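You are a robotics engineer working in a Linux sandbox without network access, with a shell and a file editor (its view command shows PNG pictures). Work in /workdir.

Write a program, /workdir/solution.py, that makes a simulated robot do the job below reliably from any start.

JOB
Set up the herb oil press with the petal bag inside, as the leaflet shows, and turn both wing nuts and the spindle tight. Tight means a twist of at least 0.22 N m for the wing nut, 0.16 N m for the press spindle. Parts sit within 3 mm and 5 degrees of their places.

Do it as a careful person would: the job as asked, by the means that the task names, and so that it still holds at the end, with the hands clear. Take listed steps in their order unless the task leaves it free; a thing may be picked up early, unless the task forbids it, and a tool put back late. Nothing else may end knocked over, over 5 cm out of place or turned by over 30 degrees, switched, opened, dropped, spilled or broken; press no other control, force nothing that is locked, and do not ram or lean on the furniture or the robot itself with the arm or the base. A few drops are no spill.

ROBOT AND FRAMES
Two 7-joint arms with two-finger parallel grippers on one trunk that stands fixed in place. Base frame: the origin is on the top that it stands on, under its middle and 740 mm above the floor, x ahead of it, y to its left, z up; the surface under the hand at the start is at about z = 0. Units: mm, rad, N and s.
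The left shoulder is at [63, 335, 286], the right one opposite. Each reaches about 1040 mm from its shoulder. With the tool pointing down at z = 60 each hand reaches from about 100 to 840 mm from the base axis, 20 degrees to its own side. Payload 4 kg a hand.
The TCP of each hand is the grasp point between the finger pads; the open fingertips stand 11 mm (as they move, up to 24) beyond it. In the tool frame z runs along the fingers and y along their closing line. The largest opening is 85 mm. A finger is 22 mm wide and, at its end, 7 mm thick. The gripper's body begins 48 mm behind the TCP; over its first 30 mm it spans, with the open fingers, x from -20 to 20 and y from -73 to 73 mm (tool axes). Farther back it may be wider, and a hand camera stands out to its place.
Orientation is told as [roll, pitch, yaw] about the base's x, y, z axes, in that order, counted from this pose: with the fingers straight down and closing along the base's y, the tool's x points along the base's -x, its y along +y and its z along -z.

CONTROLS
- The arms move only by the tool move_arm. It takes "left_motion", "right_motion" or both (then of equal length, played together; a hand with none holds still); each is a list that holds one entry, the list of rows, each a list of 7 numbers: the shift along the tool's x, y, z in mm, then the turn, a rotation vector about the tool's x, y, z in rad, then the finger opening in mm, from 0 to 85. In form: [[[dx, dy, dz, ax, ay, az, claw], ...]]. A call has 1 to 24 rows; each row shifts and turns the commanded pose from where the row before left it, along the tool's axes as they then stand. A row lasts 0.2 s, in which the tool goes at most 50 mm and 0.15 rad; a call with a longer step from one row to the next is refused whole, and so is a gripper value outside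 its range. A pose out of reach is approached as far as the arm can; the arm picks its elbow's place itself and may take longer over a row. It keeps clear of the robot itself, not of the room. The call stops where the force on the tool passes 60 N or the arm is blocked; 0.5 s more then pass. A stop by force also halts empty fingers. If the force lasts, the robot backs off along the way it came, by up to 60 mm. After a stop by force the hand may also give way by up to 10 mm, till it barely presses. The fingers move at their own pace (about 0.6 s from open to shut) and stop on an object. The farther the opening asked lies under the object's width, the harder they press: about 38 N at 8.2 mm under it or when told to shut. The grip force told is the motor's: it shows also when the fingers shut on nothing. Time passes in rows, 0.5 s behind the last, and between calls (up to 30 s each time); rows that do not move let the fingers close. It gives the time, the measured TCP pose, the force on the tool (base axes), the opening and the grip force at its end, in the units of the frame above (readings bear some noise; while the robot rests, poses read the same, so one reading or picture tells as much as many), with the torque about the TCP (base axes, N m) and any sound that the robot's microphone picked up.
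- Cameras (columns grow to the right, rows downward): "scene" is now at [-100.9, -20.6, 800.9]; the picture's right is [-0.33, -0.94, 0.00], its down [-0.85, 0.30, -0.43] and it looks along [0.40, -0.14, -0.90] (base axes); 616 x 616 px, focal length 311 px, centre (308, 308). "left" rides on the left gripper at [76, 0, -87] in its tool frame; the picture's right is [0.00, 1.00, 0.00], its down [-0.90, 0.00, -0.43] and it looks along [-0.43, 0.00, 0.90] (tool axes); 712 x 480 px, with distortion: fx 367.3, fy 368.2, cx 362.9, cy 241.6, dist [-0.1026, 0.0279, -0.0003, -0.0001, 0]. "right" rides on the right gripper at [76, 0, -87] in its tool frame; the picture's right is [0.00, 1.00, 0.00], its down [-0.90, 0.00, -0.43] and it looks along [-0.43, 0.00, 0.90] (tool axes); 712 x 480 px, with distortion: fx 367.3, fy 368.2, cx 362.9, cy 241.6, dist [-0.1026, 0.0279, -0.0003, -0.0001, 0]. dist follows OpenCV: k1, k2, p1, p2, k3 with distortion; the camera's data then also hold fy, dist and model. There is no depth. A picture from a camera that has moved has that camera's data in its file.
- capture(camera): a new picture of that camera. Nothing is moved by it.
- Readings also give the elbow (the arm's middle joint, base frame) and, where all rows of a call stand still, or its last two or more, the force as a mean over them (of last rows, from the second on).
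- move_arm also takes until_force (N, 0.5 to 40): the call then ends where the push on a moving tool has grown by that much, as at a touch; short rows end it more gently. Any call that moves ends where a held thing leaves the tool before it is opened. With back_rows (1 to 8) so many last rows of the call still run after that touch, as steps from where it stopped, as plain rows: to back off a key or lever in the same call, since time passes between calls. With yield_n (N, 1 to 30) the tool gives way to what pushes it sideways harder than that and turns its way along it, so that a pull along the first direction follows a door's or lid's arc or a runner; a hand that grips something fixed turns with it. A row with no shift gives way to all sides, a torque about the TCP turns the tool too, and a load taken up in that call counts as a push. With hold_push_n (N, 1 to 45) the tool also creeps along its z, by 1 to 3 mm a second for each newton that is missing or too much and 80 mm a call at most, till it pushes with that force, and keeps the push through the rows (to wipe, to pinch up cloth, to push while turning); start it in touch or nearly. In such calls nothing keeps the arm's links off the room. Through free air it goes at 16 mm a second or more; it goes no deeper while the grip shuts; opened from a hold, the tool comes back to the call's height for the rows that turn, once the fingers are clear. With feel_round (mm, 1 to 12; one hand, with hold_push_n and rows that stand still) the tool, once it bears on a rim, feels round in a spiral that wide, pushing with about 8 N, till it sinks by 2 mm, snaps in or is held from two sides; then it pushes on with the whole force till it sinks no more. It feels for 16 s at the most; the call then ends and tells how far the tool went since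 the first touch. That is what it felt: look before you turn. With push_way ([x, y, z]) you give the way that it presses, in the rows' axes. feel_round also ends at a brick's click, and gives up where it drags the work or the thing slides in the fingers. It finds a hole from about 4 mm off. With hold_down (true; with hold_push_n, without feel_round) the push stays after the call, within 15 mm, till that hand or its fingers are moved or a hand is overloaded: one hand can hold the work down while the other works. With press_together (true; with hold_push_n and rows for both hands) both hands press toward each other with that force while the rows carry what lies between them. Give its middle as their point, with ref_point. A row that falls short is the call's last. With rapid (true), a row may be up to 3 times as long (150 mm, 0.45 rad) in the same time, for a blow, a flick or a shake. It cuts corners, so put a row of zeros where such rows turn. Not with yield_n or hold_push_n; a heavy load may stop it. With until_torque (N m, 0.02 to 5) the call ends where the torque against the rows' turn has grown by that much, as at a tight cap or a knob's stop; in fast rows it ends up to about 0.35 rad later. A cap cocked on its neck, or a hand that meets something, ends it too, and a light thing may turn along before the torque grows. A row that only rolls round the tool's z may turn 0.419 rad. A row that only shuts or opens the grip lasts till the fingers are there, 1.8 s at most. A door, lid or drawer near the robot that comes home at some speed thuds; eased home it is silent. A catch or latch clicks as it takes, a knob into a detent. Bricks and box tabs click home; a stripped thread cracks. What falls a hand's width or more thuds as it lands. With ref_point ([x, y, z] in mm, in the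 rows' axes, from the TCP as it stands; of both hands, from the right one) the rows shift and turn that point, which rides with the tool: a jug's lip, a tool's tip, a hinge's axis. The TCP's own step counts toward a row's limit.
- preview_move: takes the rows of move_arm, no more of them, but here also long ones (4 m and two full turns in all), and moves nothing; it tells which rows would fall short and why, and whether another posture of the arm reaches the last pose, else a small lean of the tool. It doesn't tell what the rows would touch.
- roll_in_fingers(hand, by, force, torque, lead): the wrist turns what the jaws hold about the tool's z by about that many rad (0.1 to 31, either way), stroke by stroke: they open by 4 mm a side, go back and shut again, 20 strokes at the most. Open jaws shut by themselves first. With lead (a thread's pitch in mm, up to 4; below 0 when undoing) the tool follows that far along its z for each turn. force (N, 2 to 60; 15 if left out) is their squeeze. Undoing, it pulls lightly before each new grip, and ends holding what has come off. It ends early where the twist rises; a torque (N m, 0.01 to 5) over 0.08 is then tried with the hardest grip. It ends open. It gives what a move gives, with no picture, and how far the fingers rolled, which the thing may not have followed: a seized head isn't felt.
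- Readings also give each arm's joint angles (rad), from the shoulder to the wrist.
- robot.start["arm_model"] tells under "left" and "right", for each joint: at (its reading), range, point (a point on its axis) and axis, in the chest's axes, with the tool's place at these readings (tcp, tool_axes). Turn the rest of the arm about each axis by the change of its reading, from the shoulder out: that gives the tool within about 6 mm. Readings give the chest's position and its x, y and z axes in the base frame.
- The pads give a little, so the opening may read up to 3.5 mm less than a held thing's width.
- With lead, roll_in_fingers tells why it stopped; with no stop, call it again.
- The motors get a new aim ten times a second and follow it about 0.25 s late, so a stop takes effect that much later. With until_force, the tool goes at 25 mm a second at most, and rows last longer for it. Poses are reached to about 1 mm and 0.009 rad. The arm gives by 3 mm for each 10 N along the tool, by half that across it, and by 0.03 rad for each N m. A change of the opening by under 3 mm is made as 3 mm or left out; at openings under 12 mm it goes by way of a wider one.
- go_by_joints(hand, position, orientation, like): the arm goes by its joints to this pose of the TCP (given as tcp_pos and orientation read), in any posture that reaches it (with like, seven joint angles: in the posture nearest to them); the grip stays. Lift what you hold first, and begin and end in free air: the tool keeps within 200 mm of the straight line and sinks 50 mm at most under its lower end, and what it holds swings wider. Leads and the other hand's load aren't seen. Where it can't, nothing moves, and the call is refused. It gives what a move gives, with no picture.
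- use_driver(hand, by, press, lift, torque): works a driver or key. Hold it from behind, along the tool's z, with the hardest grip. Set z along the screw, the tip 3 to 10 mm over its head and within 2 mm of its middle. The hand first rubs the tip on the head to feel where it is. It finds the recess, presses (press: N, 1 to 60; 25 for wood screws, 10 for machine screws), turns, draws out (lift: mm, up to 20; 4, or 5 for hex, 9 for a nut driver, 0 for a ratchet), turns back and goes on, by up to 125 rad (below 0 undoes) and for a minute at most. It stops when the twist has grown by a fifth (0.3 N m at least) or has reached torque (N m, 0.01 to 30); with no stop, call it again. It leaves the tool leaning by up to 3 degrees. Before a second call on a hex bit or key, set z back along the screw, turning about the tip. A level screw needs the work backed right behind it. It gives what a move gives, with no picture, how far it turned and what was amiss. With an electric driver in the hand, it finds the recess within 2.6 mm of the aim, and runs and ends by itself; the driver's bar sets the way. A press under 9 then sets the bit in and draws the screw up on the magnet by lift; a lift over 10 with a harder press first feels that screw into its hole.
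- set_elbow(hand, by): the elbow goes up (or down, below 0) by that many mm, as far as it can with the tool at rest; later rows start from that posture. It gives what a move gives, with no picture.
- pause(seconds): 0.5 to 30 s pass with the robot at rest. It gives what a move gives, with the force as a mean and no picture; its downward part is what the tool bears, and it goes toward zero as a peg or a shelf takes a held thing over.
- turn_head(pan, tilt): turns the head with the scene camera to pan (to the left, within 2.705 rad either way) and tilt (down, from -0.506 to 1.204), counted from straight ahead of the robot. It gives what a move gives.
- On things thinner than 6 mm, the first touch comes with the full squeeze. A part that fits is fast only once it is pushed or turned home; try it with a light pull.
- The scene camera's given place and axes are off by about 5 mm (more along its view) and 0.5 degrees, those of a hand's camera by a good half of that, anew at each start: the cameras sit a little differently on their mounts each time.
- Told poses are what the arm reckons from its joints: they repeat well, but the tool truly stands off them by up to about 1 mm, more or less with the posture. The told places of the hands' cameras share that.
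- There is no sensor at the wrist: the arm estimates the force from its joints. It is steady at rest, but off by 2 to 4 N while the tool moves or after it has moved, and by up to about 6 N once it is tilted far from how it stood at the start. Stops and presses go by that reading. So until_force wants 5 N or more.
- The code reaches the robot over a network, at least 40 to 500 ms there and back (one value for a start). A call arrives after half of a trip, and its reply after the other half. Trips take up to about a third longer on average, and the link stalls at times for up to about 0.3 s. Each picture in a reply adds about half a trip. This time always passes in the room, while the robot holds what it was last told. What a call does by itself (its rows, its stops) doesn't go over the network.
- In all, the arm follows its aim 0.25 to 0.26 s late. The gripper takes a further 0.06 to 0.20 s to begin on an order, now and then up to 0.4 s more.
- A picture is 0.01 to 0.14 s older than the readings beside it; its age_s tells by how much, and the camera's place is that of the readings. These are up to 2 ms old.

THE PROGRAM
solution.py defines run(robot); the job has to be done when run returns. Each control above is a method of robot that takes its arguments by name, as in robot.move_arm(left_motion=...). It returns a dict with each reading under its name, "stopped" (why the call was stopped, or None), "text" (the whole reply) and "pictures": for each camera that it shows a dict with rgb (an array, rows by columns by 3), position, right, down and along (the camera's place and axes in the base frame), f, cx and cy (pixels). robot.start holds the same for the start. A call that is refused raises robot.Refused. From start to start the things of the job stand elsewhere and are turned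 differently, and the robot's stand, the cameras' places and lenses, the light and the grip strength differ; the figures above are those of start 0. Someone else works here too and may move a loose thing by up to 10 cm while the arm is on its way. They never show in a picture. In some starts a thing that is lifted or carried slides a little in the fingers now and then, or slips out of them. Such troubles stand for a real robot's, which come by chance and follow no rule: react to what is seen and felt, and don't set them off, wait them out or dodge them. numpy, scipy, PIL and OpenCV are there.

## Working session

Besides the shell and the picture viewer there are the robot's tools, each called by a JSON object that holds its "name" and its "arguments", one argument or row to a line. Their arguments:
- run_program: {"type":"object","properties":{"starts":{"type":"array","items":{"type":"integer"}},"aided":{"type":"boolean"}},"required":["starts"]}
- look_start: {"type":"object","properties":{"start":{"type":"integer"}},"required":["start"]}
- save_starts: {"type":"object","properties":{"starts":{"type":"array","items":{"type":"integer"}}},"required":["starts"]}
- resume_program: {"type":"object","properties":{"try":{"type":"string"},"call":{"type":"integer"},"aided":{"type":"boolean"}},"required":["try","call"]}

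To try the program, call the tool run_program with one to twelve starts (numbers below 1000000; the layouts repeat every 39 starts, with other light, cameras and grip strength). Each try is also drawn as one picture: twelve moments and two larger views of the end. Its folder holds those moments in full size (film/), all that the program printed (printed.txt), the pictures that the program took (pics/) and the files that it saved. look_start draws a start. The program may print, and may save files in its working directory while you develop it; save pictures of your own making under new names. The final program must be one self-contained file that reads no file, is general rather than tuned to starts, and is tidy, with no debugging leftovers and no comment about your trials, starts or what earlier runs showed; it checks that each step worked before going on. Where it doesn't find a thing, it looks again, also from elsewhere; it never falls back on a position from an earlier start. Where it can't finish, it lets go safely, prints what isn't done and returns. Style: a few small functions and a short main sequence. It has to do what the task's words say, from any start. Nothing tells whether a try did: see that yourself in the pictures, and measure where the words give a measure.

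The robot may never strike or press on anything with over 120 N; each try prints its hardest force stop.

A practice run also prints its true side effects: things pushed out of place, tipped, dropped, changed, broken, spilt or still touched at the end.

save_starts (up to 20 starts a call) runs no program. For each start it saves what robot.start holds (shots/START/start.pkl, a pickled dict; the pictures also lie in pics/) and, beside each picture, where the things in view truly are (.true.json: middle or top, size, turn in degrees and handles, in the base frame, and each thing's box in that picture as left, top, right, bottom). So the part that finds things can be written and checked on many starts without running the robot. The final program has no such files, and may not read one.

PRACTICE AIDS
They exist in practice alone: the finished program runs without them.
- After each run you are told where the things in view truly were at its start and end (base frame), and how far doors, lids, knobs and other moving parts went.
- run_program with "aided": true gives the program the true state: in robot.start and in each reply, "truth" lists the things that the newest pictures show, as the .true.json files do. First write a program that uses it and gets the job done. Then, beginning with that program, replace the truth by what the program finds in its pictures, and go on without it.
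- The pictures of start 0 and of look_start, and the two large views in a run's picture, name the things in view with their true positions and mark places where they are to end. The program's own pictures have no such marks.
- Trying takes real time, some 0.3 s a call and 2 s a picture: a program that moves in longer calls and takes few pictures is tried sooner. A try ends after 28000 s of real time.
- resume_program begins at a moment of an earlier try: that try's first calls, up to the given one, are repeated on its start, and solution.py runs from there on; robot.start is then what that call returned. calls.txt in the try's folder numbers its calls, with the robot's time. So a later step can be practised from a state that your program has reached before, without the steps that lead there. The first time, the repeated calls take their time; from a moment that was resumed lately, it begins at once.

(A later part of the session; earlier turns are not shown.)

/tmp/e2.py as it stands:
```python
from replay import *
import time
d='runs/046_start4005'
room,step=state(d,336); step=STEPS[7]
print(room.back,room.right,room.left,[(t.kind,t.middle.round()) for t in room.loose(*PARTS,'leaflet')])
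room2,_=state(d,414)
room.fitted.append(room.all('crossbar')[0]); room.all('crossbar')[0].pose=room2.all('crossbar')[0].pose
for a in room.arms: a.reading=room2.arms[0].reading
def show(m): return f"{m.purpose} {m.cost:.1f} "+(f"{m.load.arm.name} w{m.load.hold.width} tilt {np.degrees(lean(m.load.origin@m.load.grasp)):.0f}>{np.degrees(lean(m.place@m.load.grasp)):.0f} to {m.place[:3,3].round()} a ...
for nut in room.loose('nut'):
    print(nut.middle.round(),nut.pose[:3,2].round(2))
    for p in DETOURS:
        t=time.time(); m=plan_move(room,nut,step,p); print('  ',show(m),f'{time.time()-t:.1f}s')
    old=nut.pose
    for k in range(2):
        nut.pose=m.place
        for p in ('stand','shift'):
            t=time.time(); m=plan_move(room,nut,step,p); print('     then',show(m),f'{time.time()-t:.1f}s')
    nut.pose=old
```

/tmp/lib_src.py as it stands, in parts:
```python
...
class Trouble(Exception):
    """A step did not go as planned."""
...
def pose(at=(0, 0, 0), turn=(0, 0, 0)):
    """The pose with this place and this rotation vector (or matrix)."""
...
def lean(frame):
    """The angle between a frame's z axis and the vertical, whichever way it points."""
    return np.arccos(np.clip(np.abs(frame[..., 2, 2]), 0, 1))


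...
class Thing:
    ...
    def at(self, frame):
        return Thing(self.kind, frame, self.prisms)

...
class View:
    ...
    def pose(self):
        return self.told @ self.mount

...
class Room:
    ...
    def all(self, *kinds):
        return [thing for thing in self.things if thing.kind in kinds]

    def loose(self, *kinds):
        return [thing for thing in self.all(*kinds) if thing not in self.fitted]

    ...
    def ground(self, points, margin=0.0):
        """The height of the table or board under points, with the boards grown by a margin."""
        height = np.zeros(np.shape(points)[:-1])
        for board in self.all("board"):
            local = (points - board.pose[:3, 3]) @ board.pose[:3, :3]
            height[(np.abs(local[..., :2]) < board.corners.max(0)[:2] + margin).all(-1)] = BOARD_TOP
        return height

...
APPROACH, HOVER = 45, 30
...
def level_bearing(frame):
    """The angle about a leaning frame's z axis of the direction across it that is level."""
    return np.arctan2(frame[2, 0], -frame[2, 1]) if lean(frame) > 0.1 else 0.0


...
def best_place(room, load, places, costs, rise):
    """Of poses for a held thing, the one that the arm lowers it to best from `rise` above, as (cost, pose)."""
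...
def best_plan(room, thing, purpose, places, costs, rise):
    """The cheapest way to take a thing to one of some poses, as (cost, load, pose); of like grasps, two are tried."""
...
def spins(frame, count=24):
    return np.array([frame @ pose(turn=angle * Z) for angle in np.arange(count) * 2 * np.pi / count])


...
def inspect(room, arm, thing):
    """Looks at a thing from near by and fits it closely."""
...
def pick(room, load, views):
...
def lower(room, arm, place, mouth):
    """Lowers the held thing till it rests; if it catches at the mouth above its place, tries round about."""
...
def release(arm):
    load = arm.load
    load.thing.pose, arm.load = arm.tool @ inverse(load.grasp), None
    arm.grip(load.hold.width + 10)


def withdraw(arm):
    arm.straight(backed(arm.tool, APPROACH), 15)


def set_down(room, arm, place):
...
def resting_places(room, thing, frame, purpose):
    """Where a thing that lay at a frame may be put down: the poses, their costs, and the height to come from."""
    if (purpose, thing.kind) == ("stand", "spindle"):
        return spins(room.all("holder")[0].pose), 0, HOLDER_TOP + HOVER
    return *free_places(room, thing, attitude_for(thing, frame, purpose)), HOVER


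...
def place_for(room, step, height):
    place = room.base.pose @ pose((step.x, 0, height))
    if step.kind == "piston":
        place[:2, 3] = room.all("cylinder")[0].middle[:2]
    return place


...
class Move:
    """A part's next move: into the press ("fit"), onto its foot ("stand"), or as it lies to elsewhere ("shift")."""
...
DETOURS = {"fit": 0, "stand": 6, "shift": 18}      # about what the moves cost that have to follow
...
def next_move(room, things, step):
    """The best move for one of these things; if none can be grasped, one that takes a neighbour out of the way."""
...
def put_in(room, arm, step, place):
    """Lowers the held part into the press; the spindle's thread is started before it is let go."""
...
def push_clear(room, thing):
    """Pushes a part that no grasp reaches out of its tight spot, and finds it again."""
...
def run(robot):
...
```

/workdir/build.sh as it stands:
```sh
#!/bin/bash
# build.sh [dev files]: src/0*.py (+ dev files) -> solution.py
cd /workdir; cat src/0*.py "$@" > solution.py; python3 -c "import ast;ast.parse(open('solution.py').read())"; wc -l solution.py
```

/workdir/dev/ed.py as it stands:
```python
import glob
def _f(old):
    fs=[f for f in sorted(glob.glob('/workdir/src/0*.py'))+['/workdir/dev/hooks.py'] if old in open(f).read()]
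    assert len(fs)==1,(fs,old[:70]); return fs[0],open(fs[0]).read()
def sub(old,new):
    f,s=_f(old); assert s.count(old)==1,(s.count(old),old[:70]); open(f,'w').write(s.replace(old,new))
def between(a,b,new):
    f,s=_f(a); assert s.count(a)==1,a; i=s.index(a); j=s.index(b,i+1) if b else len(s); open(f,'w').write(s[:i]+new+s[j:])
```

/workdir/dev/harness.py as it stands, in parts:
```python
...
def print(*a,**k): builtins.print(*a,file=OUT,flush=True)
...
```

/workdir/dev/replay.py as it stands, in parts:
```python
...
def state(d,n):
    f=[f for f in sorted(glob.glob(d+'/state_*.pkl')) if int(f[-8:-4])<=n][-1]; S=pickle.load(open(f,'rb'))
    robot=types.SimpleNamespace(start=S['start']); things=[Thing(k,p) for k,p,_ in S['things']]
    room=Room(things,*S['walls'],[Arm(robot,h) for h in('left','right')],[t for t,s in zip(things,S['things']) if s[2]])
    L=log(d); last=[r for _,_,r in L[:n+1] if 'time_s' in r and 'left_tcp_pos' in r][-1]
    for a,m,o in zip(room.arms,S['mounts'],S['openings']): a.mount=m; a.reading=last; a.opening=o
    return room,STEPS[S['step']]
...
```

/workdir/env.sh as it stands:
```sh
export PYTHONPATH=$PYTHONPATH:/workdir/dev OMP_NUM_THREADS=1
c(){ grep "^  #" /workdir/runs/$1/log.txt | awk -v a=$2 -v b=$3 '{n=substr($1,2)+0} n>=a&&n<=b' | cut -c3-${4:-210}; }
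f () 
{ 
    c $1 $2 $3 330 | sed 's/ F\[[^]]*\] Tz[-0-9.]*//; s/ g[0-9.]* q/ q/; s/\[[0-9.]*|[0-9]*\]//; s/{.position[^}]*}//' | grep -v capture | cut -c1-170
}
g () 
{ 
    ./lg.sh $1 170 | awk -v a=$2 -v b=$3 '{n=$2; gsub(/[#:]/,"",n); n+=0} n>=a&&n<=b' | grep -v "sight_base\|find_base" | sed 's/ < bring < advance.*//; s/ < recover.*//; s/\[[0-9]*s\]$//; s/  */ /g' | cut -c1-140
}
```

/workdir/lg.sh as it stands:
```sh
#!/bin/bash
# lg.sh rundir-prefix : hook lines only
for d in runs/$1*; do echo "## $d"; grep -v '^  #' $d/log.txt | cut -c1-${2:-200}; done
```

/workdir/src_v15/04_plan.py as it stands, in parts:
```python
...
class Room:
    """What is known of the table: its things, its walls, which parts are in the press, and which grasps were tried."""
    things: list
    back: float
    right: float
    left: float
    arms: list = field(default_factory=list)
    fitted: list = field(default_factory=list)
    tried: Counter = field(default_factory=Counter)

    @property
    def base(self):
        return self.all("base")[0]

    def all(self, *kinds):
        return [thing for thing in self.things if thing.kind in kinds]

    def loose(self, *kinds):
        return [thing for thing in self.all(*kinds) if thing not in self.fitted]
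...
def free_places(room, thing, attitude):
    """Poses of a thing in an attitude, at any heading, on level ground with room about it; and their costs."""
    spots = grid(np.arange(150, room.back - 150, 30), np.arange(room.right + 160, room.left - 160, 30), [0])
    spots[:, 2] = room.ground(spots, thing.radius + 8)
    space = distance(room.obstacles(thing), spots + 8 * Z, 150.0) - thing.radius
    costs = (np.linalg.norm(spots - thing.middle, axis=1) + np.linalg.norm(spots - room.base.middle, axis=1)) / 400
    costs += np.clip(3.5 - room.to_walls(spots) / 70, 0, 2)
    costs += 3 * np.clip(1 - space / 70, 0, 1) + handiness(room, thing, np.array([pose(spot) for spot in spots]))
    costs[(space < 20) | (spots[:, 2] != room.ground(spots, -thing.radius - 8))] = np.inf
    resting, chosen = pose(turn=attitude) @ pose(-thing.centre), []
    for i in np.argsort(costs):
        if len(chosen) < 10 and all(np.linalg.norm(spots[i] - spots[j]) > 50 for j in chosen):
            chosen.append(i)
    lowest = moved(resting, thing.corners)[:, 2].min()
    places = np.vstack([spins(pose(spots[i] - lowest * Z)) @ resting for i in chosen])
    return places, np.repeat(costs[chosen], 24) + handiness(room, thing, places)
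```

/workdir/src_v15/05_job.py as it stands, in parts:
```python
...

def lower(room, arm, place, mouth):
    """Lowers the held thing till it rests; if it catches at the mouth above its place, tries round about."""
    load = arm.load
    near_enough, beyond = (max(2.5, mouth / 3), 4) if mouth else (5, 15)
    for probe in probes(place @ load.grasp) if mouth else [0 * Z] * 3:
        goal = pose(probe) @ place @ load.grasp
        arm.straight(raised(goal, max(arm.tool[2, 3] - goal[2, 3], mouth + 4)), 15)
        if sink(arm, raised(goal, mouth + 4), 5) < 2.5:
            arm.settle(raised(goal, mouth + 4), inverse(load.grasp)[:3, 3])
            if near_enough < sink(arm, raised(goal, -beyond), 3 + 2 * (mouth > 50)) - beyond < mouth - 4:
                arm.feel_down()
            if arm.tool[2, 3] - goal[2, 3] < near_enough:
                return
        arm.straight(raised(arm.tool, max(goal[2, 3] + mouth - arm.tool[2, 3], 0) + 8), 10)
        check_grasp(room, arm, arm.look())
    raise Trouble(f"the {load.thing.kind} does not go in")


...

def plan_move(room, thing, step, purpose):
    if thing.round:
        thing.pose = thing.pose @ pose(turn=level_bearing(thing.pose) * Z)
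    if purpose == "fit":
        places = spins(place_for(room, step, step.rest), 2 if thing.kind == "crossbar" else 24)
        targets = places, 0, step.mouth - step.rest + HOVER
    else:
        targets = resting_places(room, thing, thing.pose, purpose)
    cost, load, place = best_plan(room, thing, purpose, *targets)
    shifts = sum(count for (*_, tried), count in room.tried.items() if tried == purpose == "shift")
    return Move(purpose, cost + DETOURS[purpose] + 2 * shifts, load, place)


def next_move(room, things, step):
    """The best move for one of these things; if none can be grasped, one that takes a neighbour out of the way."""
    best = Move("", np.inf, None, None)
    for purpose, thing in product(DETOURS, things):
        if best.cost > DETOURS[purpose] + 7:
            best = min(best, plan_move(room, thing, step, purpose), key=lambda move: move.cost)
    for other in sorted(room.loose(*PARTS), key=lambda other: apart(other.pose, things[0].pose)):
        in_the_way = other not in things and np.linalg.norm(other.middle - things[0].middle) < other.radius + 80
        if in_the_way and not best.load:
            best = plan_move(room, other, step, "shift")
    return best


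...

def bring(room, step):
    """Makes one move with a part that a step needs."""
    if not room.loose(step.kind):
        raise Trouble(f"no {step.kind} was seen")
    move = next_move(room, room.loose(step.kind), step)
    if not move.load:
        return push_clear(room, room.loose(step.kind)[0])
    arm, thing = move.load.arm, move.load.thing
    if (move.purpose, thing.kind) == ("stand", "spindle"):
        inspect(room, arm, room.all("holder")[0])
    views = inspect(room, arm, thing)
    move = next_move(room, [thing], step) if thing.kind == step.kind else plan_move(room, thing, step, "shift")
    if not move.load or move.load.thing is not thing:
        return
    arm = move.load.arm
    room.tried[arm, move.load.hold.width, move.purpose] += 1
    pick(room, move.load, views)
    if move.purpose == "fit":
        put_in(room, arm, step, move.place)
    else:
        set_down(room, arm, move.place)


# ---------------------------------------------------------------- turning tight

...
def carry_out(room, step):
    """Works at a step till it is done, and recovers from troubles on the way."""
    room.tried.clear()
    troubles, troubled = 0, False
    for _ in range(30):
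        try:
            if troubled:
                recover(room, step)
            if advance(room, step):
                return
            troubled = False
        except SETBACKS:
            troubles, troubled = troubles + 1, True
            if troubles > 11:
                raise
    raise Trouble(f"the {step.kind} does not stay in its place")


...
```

```bash
cd /workdir && . ./env.sh && python - <<'E'
from ed import *
sub('''    """What is known of the table: its things, its walls, which parts are in the press, and which grasps were tried."""
''','''    """What is known of the table: its things and walls, the parts in the press, and the grasps and places tried."""
''')
sub('''    tried: Counter = field(default_factory=Counter)
''','''    tried: Counter = field(default_factory=Counter)
    laid_at: list = field(default_factory=list)
''')
sub('''    costs[(space < 20) | (spots[:, 2] != room.ground(spots, -thing.radius - 8))] = np.inf
''','''    costs += sum(6 * (np.linalg.norm(spots - spot, axis=1) < 90) for spot in room.laid_at if attitude[2, 2] < 0.6)
    costs[(space < 20) | (spots[:, 2] != room.ground(spots, -thing.radius - 8))] = np.inf
''')
sub('''    lower(room, arm, place, mouth)
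    release(arm)
    withdraw(arm)
''','''    lower(room, arm, place, mouth)
    room.laid_at.append(place[:3, 3])
    release(arm)
    withdraw(arm)
''')
sub('''    room.tried.clear()
    troubles, troubled = 0, False
''','''    room.tried, room.laid_at = Counter(), []
    troubles, troubled = 0, False
''')
between('def plan_move(','def next_move(','''def cost_to_stand(room, thing, frame):
    """What it would cost to stand a part up if it lay at a frame."""
    lying = thing.at(frame)
    room = replace(room, things=[lying if other is thing else other for other in room.things])
    return best_plan(room, lying, "stand", *resting_places(room, lying, frame, "stand"))[0]


def best_lay(room, load, places, costs, rise):
    """Like best_place for a part that is laid down, with the trouble of standing it up from there counted in."""
    best = np.inf, None
    for _ in range(10):
        cost, place = best_place(room, load, places, costs, rise)
        if cost + 1 >= best[0]:
            break
        trouble = np.clip(cost_to_stand(room, load.thing, place) - 16, 0, 20)
        best = min(best, (cost + trouble, place), key=lambda option: option[0])
        alike = (np.linalg.norm((places - place)[:, :3, 3], axis=1) < 80) & (places[:, :3, 2] @ place[:3, 2] > 0.9)
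        costs = np.where(alike, np.inf, costs)
    return best


def plan_move(room, thing, step, purpose):
    if thing.round:
        thing.pose = thing.pose @ pose(turn=level_bearing(thing.pose) * Z)
    if purpose == "fit":
        places = spins(place_for(room, step, step.rest), 2 if thing.kind == "crossbar" else 24)
        targets = places, 0, step.mouth - step.rest + HOVER
    else:
        targets = resting_places(room, thing, thing.pose, purpose)
    cost, load, place = best_plan(room, thing, purpose, *targets)
    if load and place[2, 2] < 0.6:
        with_trouble, place = best_lay(room, load, *targets)
        cost += with_trouble - best_place(room, load, *targets)[0]
    shifts = sum(count for (*_, tried), count in room.tried.items() if tried == purpose == "shift")
    return Move(purpose, cost + DETOURS[purpose] + 2 * shifts, load, place)


''')
between('def bring(','# ---------------------------------------------------------------- turning tight','''def make_move(room, move, step, views):
    pick(room, move.load, views)
    if move.purpose == "fit":
        put_in(room, move.load.arm, step, move.place)
    else:
        set_down(room, move.load.arm, move.place)


def bring(room, step):
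    """Makes one move with a part that a step needs.  It is planned again after a close look, and noted as tried."""
    if not room.loose(step.kind):
        raise Trouble(f"no {step.kind} was seen")
    move = next_move(room, room.loose(step.kind), step)
    if not move.load:
        return push_clear(room, room.loose(step.kind)[0])
    arm, thing = move.load.arm, move.load.thing
    try:
        if (move.purpose, thing.kind) == ("stand", "spindle"):
            inspect(room, arm, room.all("holder")[0])
        views = inspect(room, arm, thing)
        closer = next_move(room, [thing], step) if thing.kind == step.kind else plan_move(room, thing, step, "shift")
        if closer.load and closer.load.thing is thing:
            move = closer
            make_move(room, move, step, views)
    finally:
        room.tried[move.load.arm, move.load.hold.width, move.purpose] += 1


''')
E
python /tmp/e2.py
```

```text
738.0 -538.0 640.0 [('leaflet', array([634.,  11., 132.])), ('nut', array([ 436., -260.,   19.])), ('nut', array([ 419., -167.,   19.])), ('spindle', array([ 482., -100.,   21.]))]
[ 436. -260.   19.] [0.98 0.19 0.03]
   fit inf  0.0s
   stand 32.7 right w41.5 tilt 29>60 to [420. 252.   9.] axis [0. 0. 1.] 0.6s
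   shift 36.5 right w41.5 tilt 8>8 to [382. -86.   9.] axis [0.7 0.7 0. ] 21.5s
     then stand 24.4 left w41.5 tilt 31>60 to [420. 252.   9.] axis [0. 0. 1.] 2.3s
     then shift 28.7 left w18 tilt 4>4 to [409. 249.  18.] axis [1.  0.3 0. ] 19.0s
     then stand 19.6 left w41.5 tilt 45>45 to [420. 252.   9.] axis [0. 0. 1.] 3.8s
     then shift 26.0 left w18 tilt 4>4 to [409. 249.  18.] axis [1.  0.3 0. ] 11.7s
[ 419. -167.   19.] [ 0.31  0.95 -0.02]
   fit inf  0.0s
   stand inf  1.4s
   shift 32.5 right w18 tilt 1>0 to [290. -72.   9.] axis [ 0.9 -0.5  0. ] 15.0s
     then stand 23.8 left w41.5 tilt 31>60 to [420. 312.   9.] axis [0. 0. 1.] 1.9s
     then shift 28.9 left w18 tilt 0>0 to [409. 249.  18.] axis [1.  0.3 0. ] 17.6s
     then stand 19.7 left w41.5 tilt 46>45 to [420. 252.   9.] axis [0. 0. 1.] 1.8s
     then shift 25.9 left w18 tilt 0>0 to [409. 249.  18.] axis [1.  0.3 0. ] 6.0s
```

```bash
cd /workdir && . ./env.sh && python - <<'E'
from ed import *
between('def best_lay(','def plan_move(','''def best_lay(room, load, places, costs, rise):
    """Where to lay a part down so that it is easily stood up, as (cost over that of the handiest place, pose)."""
    best, costs = (np.inf, None), costs - best_place(room, load, places, costs, rise)[0]
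    for _ in range(10):
        cost, place = best_place(room, load, places, costs, rise)
        if cost + 1 >= best[0]:
            break
        cost += np.clip(cost_to_stand(room, load.thing, place) - 16, 0, 20)
        best = min(best, (cost, place), key=lambda option: option[0])
        costs[(np.linalg.norm((places - place)[:, :3, 3], axis=1) < 80) & (places[:, :3, 2] @ place[:3, 2] > 0.9)] = np.inf
    return best


''')
sub('''        costs[(np.linalg.norm((places - place)[:, :3, 3], axis=1) < 80) & (places[:, :3, 2] @ place[:3, 2] > 0.9)] = np.inf
''','''        near = np.linalg.norm((places - place)[:, :3, 3], axis=1) < 80
        costs[near & (places[:, :3, 2] @ place[:3, 2] > 0.9)] = np.inf
''')
sub('''        with_trouble, place = best_lay(room, load, *targets)
        cost += with_trouble - best_place(room, load, *targets)[0]
''','''        extra, place = best_lay(room, load, *targets)
        cost += extra
''')
E
cat > /tmp/e4.py <<'E'
from replay import *
import subprocess,re,time
def show(m): return f"{m.load.thing.kind} {m.purpose} {m.cost:.0f} {m.load.arm.name[0]} w{m.load.hold.width} {np.degrees(lean(m.load.origin@m.load.grasp)):.0f}>{np.degrees(lean(m.place@m.load.grasp)):.0f} to {m.place[:2,3].round()}" if m.load else 'none'
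for d in sorted(glob.glob('runs/04[34]_start*'))[int(sys.argv[1])::2]:
    txt=subprocess.run(['./lg.sh',d[5:],'170'],capture_output=True,text=True).stdout
    states={int(f[-8:-4]) for f in glob.glob(d+'/state_*.pkl')}
    for n,rest in re.findall(r'next_move #(\d+) (\w+ shift \d+ \w+)',txt):
        if int(n) not in states: continue
        room,step=state(d,int(n)); t=time.time(); m=next_move(room,room.loose(step.kind),step); t=time.time()-t
        f=cost_to_stand(room,m.load.thing,m.place)+6 if m.purpose=='shift' else 0
        print(d[-4:],n,'was',rest,'| now',show(m),f'follow {f:.0f} {t:.0f}s',flush=True)
E
(timeout 560 python /tmp/e4.py 0 > /tmp/o0 2>&1 & timeout 560 python /tmp/e4.py 1 > /tmp/o1 2>&1; wait); cat /tmp/o0 /tmp/o1 | sort | cut -c1-150
```

```text
3001 333 was nut shift 31 right | now nut shift 31 r w18 2>1 to [ 444. -450.] follow 21 12s
3001 414 was nut shift 34 right | now nut shift 34 r w18 4>4 to [320.  44.] follow 25 19s
3002 388 was bag shift 28 left | now bag stand 22 l w45 56>45 to [450. 334.] follow 0 4s
3002 630 was nut shift 31 right | now nut shift 32 r w18 0>0 to [ 360. -187.] follow 23 16s
3002 703 was nut shift 33 left | now nut shift 35 l w18 2>2 to [327. 165.] follow 26 24s
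3003 320 was nut shift 30 right | now nut stand 31 r w41.5 31>60 to [ 360. -128.] follow 0 18s
3006 302 was nut shift 38 right | now nut shift 39 r w41.5 1>8 to [ 450. -459.] follow 23 9s
3006 385 was nut shift 37 right | now nut shift 35 r w41.5 25>8 to [ 450. -459.] follow 24 10s
3006 441 was nut shift 41 right | now nut shift 34 r w41.5 21>7 to [ 450. -459.] follow 23 11s
3007 292 was sleeve shift 33 right | now sleeve shift 33 r w18 8>7 to [ 366. -272.] follow 21 39s
3007 366 was sleeve shift 35 right | now sleeve shift 35 r w18 19>19 to [294. 106.] follow 21 13s
3007 419 was sleeve shift 40 right | now sleeve shift 36 r w18 18>19 to [294. 106.] follow 21 11s
3008 328 was nut shift 31 right | now nut shift 51 r w18 14>4 to [ 444. -448.] follow inf 5s
3008 369 was nut shift 34 right | now nut shift 34 r w41.5 8>23 to [ 444. -528.] follow 20 7s
3009 378 was nut shift 36 right | now nut shift 40 r w18 21>21 to [262.  62.] follow 25 12s
3010 352 was nut shift 34 right | now nut shift 35 r w41.5 4>8 to [360. -19.] follow 21 19s
3011 191 was sleeve shift 31 right | now sleeve shift 32 r w18 0>0 to [ 438. -434.] follow 24 17s
3011 358 was nut shift 35 right | now nut shift 35 r w18 18>18 to [327.  95.] follow 22 6s
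3012 617 was nut shift 34 right | now nut shift 34 r w41.5 23>8 to [360.   1.] follow 21 9s
3013 361 was nut shift 31 right | now nut shift 31 r w18 10>10 to [322.  94.] follow 19 12s
3014 351 was nut shift 32 right | now nut shift 35 r w18 5>5 to [360. -89.] follow 24 37s
3014 472 was nut shift 32 right | now nut shift 36 r w18 5>5 to [360. -89.] follow 24 15s
3017 559 was nut shift 28 right | now nut stand 22 r w41.5 46>45 to [ 450. -457.] follow 0 3s
3017 598 was nut shift 28 right | now nut stand 22 r w41.5 47>45 to [ 450. -457.] follow 0 3s
3021 459 was spindle shift 32 right | now spindle shift 32 r w45 9>11 to [243. 109.] follow 13 25s
3023 406 was spindle shift 28 right | now spindle shift 28 r w45 7>12 to [ 461. -453.] follow 15 18s
3024 176 was piston shift 30 right | now piston shift 30 r w20 22>0 to [ 474. -376.] follow 19 16s
3024 464 was nut shift 33 right | now nut shift 33 r w41.5 3>7 to [ 350. -464.] follow 21 8s
```

```bash
cd /workdir && awk 'length>120' src/*.py | wc -l && cp -r src src_v16 && ./build.sh dev/hooks.py
```

```text
0
2008 solution.py
```

{"name": "run_program", "arguments": {
  "starts": [5019,5058,5026,5027,5028,4998,5013,5006,5029,4995,5030,5005],
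  "aided": true
}}

```text
start 5019: the program ran to its end; ended at 1333 s after 557 calls; force stops 0; side effects: none; picture: runs/047_start5019/film.png
truly, at the start (base frame, mm): press base middle [326.0, 46.0, 70.0], turned -6.0 degrees; drip dish middle [281.0, 297.0, 22.0], turned -90.0 degrees; perforated cylinder middle [384.0, 394.0, 41.0], turned -6.0 degrees; petal bag middle [465.0, 496.0, 23.0], turned -5.0 degrees; wooden piston middle [402.0, 270.0, 32.0], turned -70.0 degrees; crossbar middle [373.0, -308.0, 24.0], turned 0.0 degrees; spacer sleeve middle [387.0, -270.0, 34.0], turned -178.0 degrees; spacer sleeve middle [402.0, -123.0, 34.0], turned -179.0 degrees; wing nut middle [436.0, -259.0, 18.0], turned 103.0 degrees; wing nut middle [419.0, -166.0, 18.0], turned 163.0 degrees; press spindle middle [483.0, -100.0, 21.0], turned 85.0 degrees; screw board middle [373.0, -228.0, 19.0], turned -90.0 degrees; press leaflet middle [631.0, 12.0, 133.0], turned -90.0 degrees; dish board middle [341.0, 337.0, 5.0], turned -90.0 degrees
truly, at the end (base frame, mm): press base middle [326.0, 46.0, 70.0], turned -7.0 degrees; drip dish middle [325.0, 45.0, 25.0], turned -145.0 degrees; perforated cylinder middle [325.0, 46.0, 48.0], turned -62.0 degrees; wooden piston middle [325.0, 47.0, 81.0], turned -100.0 degrees; crossbar middle [326.0, 47.0, 117.0], turned -7.0 degrees; spacer sleeve middle [256.0, 55.0, 85.0], turned -125.0 degrees; spacer sleeve middle [396.0, 38.0, 85.0], turned -160.0 degrees; wing nut middle [256.0, 55.0, 136.0], turned 119.0 degrees; wing nut middle [395.0, 38.0, 136.0], turned -121.0 degrees; press spindle middle [326.0, 47.0, 147.0], turned -95.0 degrees
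The press is set up; both wing nuts and the spindle are tight.

start 5058: the program ran to its end; ended at 1529 s after 690 calls; force stops 0; side effects: none; picture: runs/047_start5058/film.png
truly, at the start (base frame, mm): press base middle [326.0, 45.0, 70.0], turned -6.0 degrees; drip dish middle [281.0, 297.0, 22.0], turned -90.0 degrees; perforated cylinder middle [384.0, 393.0, 41.0], turned -6.0 degrees; petal bag middle [465.0, 496.0, 23.0], turned -5.0 degrees; wooden piston middle [402.0, 269.0, 32.0], turned -70.0 degrees; crossbar middle [373.0, -308.0, 24.0], turned 0.0 degrees; spacer sleeve middle [387.0, -270.0, 34.0], turned -178.0 degrees; spacer sleeve middle [402.0, -123.0, 34.0], turned -179.0 degrees; wing nut middle [435.0, -259.0, 18.0], turned 103.0 degrees; wing nut middle [419.0, -166.0, 18.0], turned 163.0 degrees; press spindle middle [483.0, -100.0, 21.0], turned 85.0 degrees; dish board middle [341.0, 337.0, 5.0], turned -90.0 degrees; press leaflet middle [631.0, 12.0, 133.0], turned -90.0 degrees; screw board middle [373.0, -228.0, 19.0], turned -90.0 degrees
truly, at the end (base frame, mm): press base middle [326.0, 45.0, 70.0], turned -6.0 degrees; drip dish middle [326.0, 45.0, 25.0], turned -139.0 degrees; perforated cylinder middle [327.0, 45.0, 48.0], turned -58.0 degrees; wooden piston middle [328.0, 45.0, 81.0], turned -103.0 degrees; crossbar middle [326.0, 45.0, 117.0], turned -6.0 degrees; spacer sleeve middle [256.0, 53.0, 85.0], turned -124.0 degrees; spacer sleeve middle [395.0, 38.0, 85.0], turned -159.0 degrees; wing nut middle [256.0, 53.0, 136.0], turned -111.0 degrees; wing nut middle [395.0, 38.0, 136.0], turned -98.0 degrees; press spindle middle [326.0, 45.0, 147.0], turned -53.0 degrees
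The press is set up; both wing nuts and the spindle are tight.

start 5026: the program ran to its end; ended at 1535 s after 679 calls; force stops 1, the hardest at 60 N; side effects: none; picture: runs/047_start5026/film.png
truly, at the start (base frame, mm): press base middle [238.0, -148.0, 70.0], turned -90.0 degrees; drip dish middle [197.0, 84.0, 22.0], turned -87.0 degrees; perforated cylinder middle [202.0, 184.0, 41.0], turned -87.0 degrees; petal bag middle [306.0, 162.0, 27.0], turned 129.0 degrees; wooden piston middle [370.0, 242.0, 32.0], turned -176.0 degrees; crossbar middle [365.0, -537.0, 20.0], turned -162.0 degrees; spacer sleeve middle [349.0, -331.0, 34.0], turned 166.0 degrees; spacer sleeve middle [387.0, -340.0, 34.0], turned -126.0 degrees; wing nut middle [359.0, -469.0, 18.0], turned 159.0 degrees; press spindle middle [315.0, -392.0, 25.0], turned 161.0 degrees; press leaflet middle [524.0, -137.0, 133.0], turned -89.0 degrees; screw board middle [269.0, -435.0, 19.0], turned -90.0 degrees; dish board middle [255.0, 127.0, 5.0], turned -87.0 degrees
truly, at the end (base frame, mm): press base middle [238.0, -148.0, 70.0], turned -90.0 degrees; drip dish middle [239.0, -148.0, 25.0], turned -40.0 degrees; perforated cylinder middle [238.0, -147.0, 48.0], turned -27.0 degrees; wooden piston middle [238.0, -147.0, 81.0], turned 121.0 degrees; crossbar middle [237.0, -148.0, 117.0], turned -90.0 degrees; spacer sleeve middle [237.0, -218.0, 85.0], turned -169.0 degrees; spacer sleeve middle [238.0, -79.0, 85.0], turned -66.0 degrees; wing nut middle [238.0, -218.0, 136.0], turned -104.0 degrees; wing nut middle [238.0, -78.0, 136.0], turned -77.0 degrees; press spindle middle [237.0, -148.0, 147.0], turned -87.0 degrees; desk fan plug middle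 [636.0, 560.0, 290.0], turned -90.0 degrees; desk fan cord middle [371.0, 603.0, 171.0]; press leaflet middle [524.0, -137.0, 133.0], turned -89.0 degrees
The press is set up; both wing nuts and the spindle are tight.

start 5027: the program ran to its end; ended at 987 s after 425 calls; force stops 0; side effects: none; picture: runs/047_start5027/film.png
truly, at the start (base frame, mm): press base middle [238.0, -98.0, 70.0], turned -90.0 degrees; drip dish middle [212.0, 147.0, 22.0], turned -89.0 degrees; perforated cylinder middle [220.0, 247.0, 41.0], turned -89.0 degrees; petal bag middle [381.0, 134.0, 27.0], turned -176.0 degrees; wooden piston middle [419.0, 226.0, 29.0], turned -116.0 degrees; crossbar middle [273.0, -458.0, 24.0], turned 0.0 degrees; spacer sleeve middle [287.0, -416.0, 34.0], turned 109.0 degrees; spacer sleeve middle [351.0, -265.0, 34.0], turned 160.0 degrees; wing nut middle [188.0, -378.0, 21.0], turned 0.0 degrees; wing nut middle [273.0, -378.0, 21.0], turned 0.0 degrees; press spindle middle [358.0, -338.0, 51.0], turned 180.0 degrees; press leaflet middle [525.0, -98.0, 133.0], turned -91.0 degrees; dish board middle [271.0, 188.0, 5.0], turned -89.0 degrees; screw board middle [273.0, -378.0, 19.0], turned -90.0 degrees
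truly, at the end (base frame, mm): press base middle [238.0, -98.0, 70.0], turned -90.0 degrees; drip dish middle [237.0, -98.0, 25.0], turned -41.0 degrees; perforated cylinder middle [237.0, -99.0, 48.0], turned -31.0 degrees; wooden piston middle [237.0, -99.0, 81.0], turned -178.0 degrees; crossbar middle [238.0, -98.0, 117.0], turned 90.0 degrees; spacer sleeve middle [237.0, -168.0, 85.0], turned -178.0 degrees; spacer sleeve middle [237.0, -28.0, 85.0], turned -152.0 degrees; wing nut middle [238.0, -28.0, 136.0], turned -77.0 degrees; wing nut middle [238.0, -168.0, 136.0], turned 15.0 degrees; press spindle middle [238.0, -98.0, 147.0], turned -124.0 degrees; desk fan plug middle [636.0, 610.0, 290.0], turned -90.0 degrees; desk fan cord middle [371.0, 653.0, 171.0]; press leaflet middle [525.0, -98.0, 133.0], turned -91.0 degrees
The press is set up; both wing nuts and the spindle are tight.

start 5028: the program ran to its end; ended at 1285 s after 508 calls; force stops 0; side effects: none; picture: runs/047_start5028/film.png
truly, at the start (base frame, mm): press base middle [238.0, -48.0, 70.0], turned -90.0 degrees; drip dish middle [206.0, 196.0, 22.0], turned -89.0 degrees; perforated cylinder middle [214.0, 297.0, 41.0], turned -89.0 degrees; petal bag middle [380.0, 105.0, 23.0], turned -97.0 degrees; wooden piston middle [384.0, 321.0, 32.0], turned 75.0 degrees; crossbar middle [357.0, -447.0, 15.0], turned -163.0 degrees; spacer sleeve middle [391.0, -230.0, 34.0], turned 113.0 degrees; spacer sleeve middle [330.0, -231.0, 34.0], turned -176.0 degrees; wing nut middle [192.0, -329.0, 21.0], turned 2.0 degrees; wing nut middle [320.0, -336.0, 18.0], turned 116.0 degrees; press spindle middle [415.0, -315.0, 21.0], turned 18.0 degrees; press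 leaflet middle [528.0, -48.0, 133.0], turned -90.0 degrees; screw board middle [277.0, -326.0, 19.0], turned -88.0 degrees; dish board middle [265.0, 238.0, 5.0], turned -89.0 degrees
truly, at the end (base frame, mm): press base middle [238.0, -48.0, 70.0], turned -90.0 degrees; drip dish middle [239.0, -49.0, 25.0], turned -87.0 degrees; perforated cylinder middle [238.0, -48.0, 48.0], turned -45.0 degrees; wooden piston middle [237.0, -48.0, 81.0], turned 5.0 degrees; crossbar middle [239.0, -47.0, 117.0], turned -90.0 degrees; spacer sleeve middle [238.0, -118.0, 85.0], turned 140.0 degrees; spacer sleeve middle [238.0, 22.0, 85.0], turned -130.0 degrees; wing nut middle [238.0, -118.0, 136.0], turned -64.0 degrees; wing nut middle [238.0, 22.0, 136.0], turned -14.0 degrees; press spindle middle [239.0, -47.0, 147.0], turned 31.0 degrees; desk fan plug middle [636.0, 660.0, 290.0], turned -90.0 degrees
The press is set up; both wing nuts and the spindle are tight.

start 4998: the program ran to its end; ended at 1215 s after 546 calls; force stops 0; side effects: none; picture: runs/047_start4998/film.png
truly, at the start (base frame, mm): press base middle [238.0, -148.0, 70.0], turned -90.0 degrees; drip dish middle [191.0, 113.0, 22.0], turned -100.0 degrees; perforated cylinder middle [219.0, 210.0, 41.0], turned -100.0 degrees; petal bag middle [307.0, 82.0, 27.0], turned -100.0 degrees; wooden piston middle [383.0, 226.0, 32.0], turned -123.0 degrees; crossbar middle [273.0, -508.0, 24.0], turned 0.0 degrees; spacer sleeve middle [356.0, -452.0, 34.0], turned -35.0 degrees; spacer sleeve middle [273.0, -353.0, 34.0], turned -90.0 degrees; wing nut middle [266.0, -457.0, 18.0], turned 46.0 degrees; wing nut middle [418.0, -456.0, 9.0], turned -8.0 degrees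; press spindle middle [420.0, -386.0, 21.0], turned 77.0 degrees; press leaflet middle [526.0, -53.0, 133.0], turned -89.0 degrees; screw board middle [273.0, -428.0, 19.0], turned -90.0 degrees; dish board middle [257.0, 142.0, 5.0], turned -100.0 degrees
truly, at the end (base frame, mm): press base middle [238.0, -148.0, 70.0], turned -90.0 degrees; drip dish middle [239.0, -149.0, 25.0], turned -55.0 degrees; perforated cylinder middle [239.0, -148.0, 48.0], turned -41.0 degrees; wooden piston middle [240.0, -149.0, 81.0], turned -179.0 degrees; crossbar middle [238.0, -149.0, 117.0], turned 90.0 degrees; spacer sleeve middle [239.0, -218.0, 85.0], turned 20.0 degrees; spacer sleeve middle [238.0, -79.0, 85.0], turned -30.0 degrees; wing nut middle [238.0, -218.0, 136.0], turned 14.0 degrees; wing nut middle [238.0, -78.0, 136.0], turned 165.0 degrees; press spindle middle [238.0, -149.0, 147.0], turned -23.0 degrees; desk fan plug middle [636.0, 560.0, 290.0], turned -90.0 degrees; desk fan cord middle [371.0, 603.0, 171.0]
The press is set up; both wing nuts and the spindle are tight.

start 5013: the program ran to its end; ended at 1375 s after 623 calls; force stops 0; side effects: none; picture: runs/047_start5013/film.png
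truly, at the start (base frame, mm): press base middle [238.0, -148.0, 70.0], turned -90.0 degrees; drip dish middle [177.0, 88.0, 22.0], turned -93.0 degrees; perforated cylinder middle [193.0, 187.0, 41.0], turned -93.0 degrees; petal bag middle [345.0, 135.0, 27.0], turned -30.0 degrees; wooden piston middle [328.0, 221.0, 32.0], turned 33.0 degrees; crossbar middle [268.0, -508.0, 24.0], turned 0.0 degrees; spacer sleeve middle [349.0, -312.0, 34.0], turned -56.0 degrees; spacer sleeve middle [306.0, -282.0, 9.0], turned -7.0 degrees; wing nut middle [303.0, -554.0, 11.0], turned -170.0 degrees; press spindle middle [299.0, -399.0, 25.0], turned 96.0 degrees; press leaflet middle [520.0, -66.0, 133.0], turned -90.0 degrees; dish board middle [239.0, 124.0, 5.0], turned -93.0 degrees; screw board middle [268.0, -428.0, 19.0], turned -90.0 degrees
truly, at the end (base frame, mm): press base middle [238.0, -148.0, 70.0], turned -90.0 degrees; drip dish middle [239.0, -147.0, 25.0], turned -50.0 degrees; perforated cylinder middle [240.0, -147.0, 48.0], turned -29.0 degrees; wooden piston middle [240.0, -147.0, 81.0], turned -17.0 degrees; crossbar middle [238.0, -149.0, 117.0], turned 90.0 degrees; spacer sleeve middle [238.0, -218.0, 85.0], turned -30.0 degrees; spacer sleeve middle [239.0, -78.0, 85.0], turned 75.0 degrees; wing nut middle [238.0, -218.0, 136.0], turned -99.0 degrees; wing nut middle [238.0, -78.0, 136.0], turned -137.0 degrees; press spindle middle [238.0, -149.0, 147.0], turned -41.0 degrees; desk fan plug middle [636.0, 560.0, 290.0], turned -90.0 degrees; desk fan cord middle [371.0, 603.0, 171.0]
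The press is set up; both wing nuts and the spindle are tight.

start 5006: the program ran to its end; ended at 1477 s after 558 calls; force stops 0; side effects: none; picture: runs/047_start5006/film.png
truly, at the start (base frame, mm): press base middle [238.0, -148.0, 70.0], turned -90.0 degrees; drip dish middle [192.0, 100.0, 22.0], turned -86.0 degrees; perforated cylinder middle [194.0, 201.0, 41.0], turned -86.0 degrees; petal bag middle [370.0, 48.0, 27.0], turned -73.0 degrees; wooden piston middle [311.0, 153.0, 32.0], turned 7.0 degrees; crossbar middle [273.0, -508.0, 24.0], turned 0.0 degrees; spacer sleeve middle [288.0, -299.0, 25.0], turned 82.0 degrees; spacer sleeve middle [399.0, -322.0, 34.0], turned 113.0 degrees; wing nut middle [387.0, -458.0, 18.0], turned -3.0 degrees; wing nut middle [386.0, -391.0, 18.0], turned 71.0 degrees; press spindle middle [328.0, -347.0, 25.0], turned 19.0 degrees; press leaflet middle [527.0, -136.0, 133.0], turned -89.0 degrees; screw board middle [273.0, -428.0, 19.0], turned -90.0 degrees; dish board middle [248.0, 145.0, 5.0], turned -86.0 degrees
truly, at the end (base frame, mm): press base middle [238.0, -148.0, 70.0], turned -90.0 degrees; drip dish middle [239.0, -147.0, 25.0], turned -45.0 degrees; perforated cylinder middle [238.0, -148.0, 48.0], turned -23.0 degrees; petal bag middle [237.0, -147.0, 40.0], turned -73.0 degrees; wooden piston middle [238.0, -147.0, 81.0], turned -9.0 degrees; crossbar middle [238.0, -149.0, 117.0], turned 90.0 degrees; spacer sleeve middle [239.0, -78.0, 85.0], turned 116.0 degrees; spacer sleeve middle [238.0, -217.0, 85.0], turned 150.0 degrees; wing nut middle [238.0, -78.0, 136.0], turned 176.0 degrees; wing nut middle [238.0, -218.0, 136.0], turned 151.0 degrees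; press spindle middle [238.0, -149.0, 147.0], turned 20.0 degrees; desk fan plug middle [636.0, 560.0, 290.0], turned -90.0 degrees; desk fan cord middle [371.0, 603.0, 171.0]; press leaflet middle [527.0, -136.0, 133.0], turned -89.0 degrees
The press is set up; both wing nuts and the spindle are tight.

start 5029: the program ran to its end; ended at 1466 s after 682 calls; force stops 0; side effects: none; picture: runs/047_start5029/film.png
truly, at the start (base frame, mm): press base middle [238.0, -148.0, 70.0], turned -90.0 degrees; drip dish middle [191.0, 106.0, 22.0], turned -97.0 degrees; perforated cylinder middle [213.0, 204.0, 41.0], turned -97.0 degrees; petal bag middle [364.0, 60.0, 27.0], turned 85.0 degrees; wooden piston middle [353.0, 175.0, 32.0], turned 13.0 degrees; crossbar middle [273.0, -508.0, 24.0], turned 0.0 degrees; spacer sleeve middle [290.0, -458.0, 34.0], turned -54.0 degrees; spacer sleeve middle [273.0, -353.0, 34.0], turned -90.0 degrees; wing nut middle [376.0, -454.0, 18.0], turned -162.0 degrees; wing nut middle [336.0, -330.0, 18.0], turned -2.0 degrees; press spindle middle [302.0, -407.0, 25.0], turned -118.0 degrees; press leaflet middle [528.0, -159.0, 133.0], turned -90.0 degrees; screw board middle [273.0, -428.0, 19.0], turned -90.0 degrees; dish board middle [256.0, 139.0, 5.0], turned -97.0 degrees
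truly, at the end (base frame, mm): press base middle [238.0, -148.0, 70.0], turned -90.0 degrees; drip dish middle [238.0, -148.0, 25.0], turned -50.0 degrees; perforated cylinder middle [238.0, -148.0, 48.0], turned -36.0 degrees; wooden piston middle [238.0, -148.0, 81.0], turned -3.0 degrees; crossbar middle [238.0, -148.0, 117.0], turned 90.0 degrees; spacer sleeve middle [237.0, -219.0, 85.0], turned 0.0 degrees; spacer sleeve middle [238.0, -78.0, 85.0], turned -32.0 degrees; wing nut middle [238.0, -78.0, 136.0], turned 127.0 degrees; wing nut middle [238.0, -218.0, 136.0], turned 113.0 degrees; press spindle middle [238.0, -148.0, 147.0], turned 16.0 degrees; desk fan plug middle [636.0, 560.0, 290.0], turned -90.0 degrees; desk fan cord middle [371.0, 603.0, 171.0]; press leaflet middle [528.0, -159.0, 133.0], turned -90.0 degrees
The press is set up; both wing nuts and the spindle are tight.

start 4995: the program ran to its end; ended at 1017 s after 470 calls; force stops 0; side effects: none; picture: runs/047_start4995/film.png
truly, at the start (base frame, mm): press base middle [238.0, -48.0, 70.0], turned -90.0 degrees; drip dish middle [205.0, 197.0, 22.0], turned -92.0 degrees; perforated cylinder middle [218.0, 297.0, 41.0], turned -92.0 degrees; petal bag middle [332.0, 213.0, 27.0], turned -65.0 degrees; wooden piston middle [343.0, 338.0, 32.0], turned 107.0 degrees; crossbar middle [273.0, -408.0, 24.0], turned 0.0 degrees; spacer sleeve middle [310.0, -263.0, 34.0], turned 118.0 degrees; spacer sleeve middle [339.0, -336.0, 34.0], turned -107.0 degrees; wing nut middle [188.0, -328.0, 21.0], turned 0.0 degrees; wing nut middle [338.0, -454.0, 11.0], turned 173.0 degrees; press spindle middle [420.0, -327.0, 21.0], turned -52.0 degrees; press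 leaflet middle [533.0, -27.0, 133.0], turned -90.0 degrees; screw board middle [273.0, -328.0, 19.0], turned -90.0 degrees; dish board middle [266.0, 235.0, 5.0], turned -92.0 degrees
truly, at the end (base frame, mm): press base middle [238.0, -48.0, 70.0], turned -90.0 degrees; drip dish middle [238.0, -49.0, 25.0], turned -166.0 degrees; perforated cylinder middle [238.0, -48.0, 48.0], turned -46.0 degrees; wooden piston middle [237.0, -48.0, 81.0], turned 43.0 degrees; crossbar middle [238.0, -49.0, 117.0], turned 90.0 degrees; spacer sleeve middle [239.0, 22.0, 85.0], turned 168.0 degrees; spacer sleeve middle [238.0, -119.0, 85.0], turned -60.0 degrees; wing nut middle [238.0, -118.0, 136.0], turned -95.0 degrees; wing nut middle [238.0, 22.0, 136.0], turned 14.0 degrees; press spindle middle [238.0, -49.0, 147.0], turned -157.0 degrees; desk fan plug middle [636.0, 660.0, 290.0], turned -90.0 degrees
The press is set up; both wing nuts and the spindle are tight.

start 5030: the program ran to its end; ended at 1214 s after 573 calls; force stops 0; side effects: none; picture: runs/047_start5030/film.png
truly, at the start (base frame, mm): press base middle [238.0, -48.0, 70.0], turned -90.0 degrees; drip dish middle [213.0, 192.0, 22.0], turned -90.0 degrees; perforated cylinder middle [223.0, 292.0, 41.0], turned -90.0 degrees; petal bag middle [350.0, 383.0, 23.0], turned -56.0 degrees; wooden piston middle [359.0, 149.0, 32.0], turned 67.0 degrees; crossbar middle [274.0, -409.0, 24.0], turned -2.0 degrees; spacer sleeve middle [304.0, -214.0, 34.0], turned -26.0 degrees; spacer sleeve middle [400.0, -225.0, 34.0], turned -54.0 degrees; wing nut middle [192.0, -326.0, 21.0], turned -2.0 degrees; wing nut middle [347.0, -218.0, 18.0], turned 94.0 degrees;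 press spindle middle [439.0, -331.0, 20.0], turned 36.0 degrees; press leaflet middle [528.0, -48.0, 133.0], turned -90.0 degrees; screw board middle [277.0, -329.0, 19.0], turned -92.0 degrees; dish board middle [273.0, 232.0, 5.0], turned -90.0 degrees
truly, at the end (base frame, mm): press base middle [238.0, -48.0, 70.0], turned -90.0 degrees; drip dish middle [237.0, -49.0, 25.0], turned -136.0 degrees; perforated cylinder middle [238.0, -49.0, 48.0], turned -132.0 degrees; wooden piston middle [238.0, -50.0, 81.0], turned 32.0 degrees; crossbar middle [238.0, -47.0, 117.0], turned 90.0 degrees; spacer sleeve middle [238.0, 22.0, 85.0], turned 14.0 degrees; spacer sleeve middle [239.0, -118.0, 85.0], turned -20.0 degrees; wing nut middle [238.0, -118.0, 136.0], turned -112.0 degrees; wing nut middle [238.0, 22.0, 136.0], turned -109.0 degrees; press spindle middle [238.0, -47.0, 147.0], turned 58.0 degrees; desk fan plug middle [636.0, 660.0, 290.0], turned -90.0 degrees
The press is set up; both wing nuts and the spindle are tight.

start 5005: the program ran to its end; ended at 1154 s after 525 calls; force stops 1, the hardest at 60 N; side effects: none; picture: runs/047_start5005/film.png
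truly, at the start (base frame, mm): press base middle [238.0, -148.0, 70.0], turned -90.0 degrees; drip dish middle [180.0, 112.0, 22.0], turned -98.0 degrees; perforated cylinder middle [203.0, 210.0, 41.0], turned -98.0 degrees; petal bag middle [289.0, 36.0, 27.0], turned -173.0 degrees; wooden piston middle [393.0, 133.0, 29.0], turned 126.0 degrees; crossbar middle [273.0, -508.0, 24.0], turned 0.0 degrees; spacer sleeve middle [198.0, -353.0, 34.0], turned -90.0 degrees; spacer sleeve middle [322.0, -400.0, 34.0], turned 62.0 degrees; wing nut middle [305.0, -313.0, 18.0], turned 16.0 degrees; wing nut middle [314.0, -438.0, 18.0], turned -7.0 degrees; press spindle middle [397.0, -430.0, 25.0], turned -112.0 degrees; press leaflet middle [523.0, -139.0, 133.0], turned -90.0 degrees; screw board middle [273.0, -428.0, 19.0], turned -90.0 degrees; dish board middle [245.0, 144.0, 5.0], turned -98.0 degrees
truly, at the end (base frame, mm): press base middle [238.0, -148.0, 70.0], turned -90.0 degrees; drip dish middle [238.0, -149.0, 25.0], turned -43.0 degrees; perforated cylinder middle [237.0, -149.0, 48.0], turned -37.0 degrees; wooden piston middle [237.0, -151.0, 81.0], turned 75.0 degrees; crossbar middle [237.0, -149.0, 117.0], turned 90.0 degrees; spacer sleeve middle [238.0, -78.0, 86.0], turned -110.0 degrees; spacer sleeve middle [237.0, -218.0, 85.0], turned 101.0 degrees; wing nut middle [509.0, -444.0, 9.0], turned 11.0 degrees; wing nut middle [237.0, -218.0, 136.0], turned -168.0 degrees; press spindle middle [398.0, -580.0, 16.0], turned -54.0 degrees; desk fan plug middle [636.0, 560.0, 290.0], turned -90.0 degrees; desk fan cord middle [371.0, 603.0, 171.0]; press leaflet middle [523.0, -139.0, 133.0], turned -90.0 degrees
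Stopped because the right arm did not get through: it fell short. Not done: a wing nut onto a post, tight; the spindle into the crossbar, tight.
```

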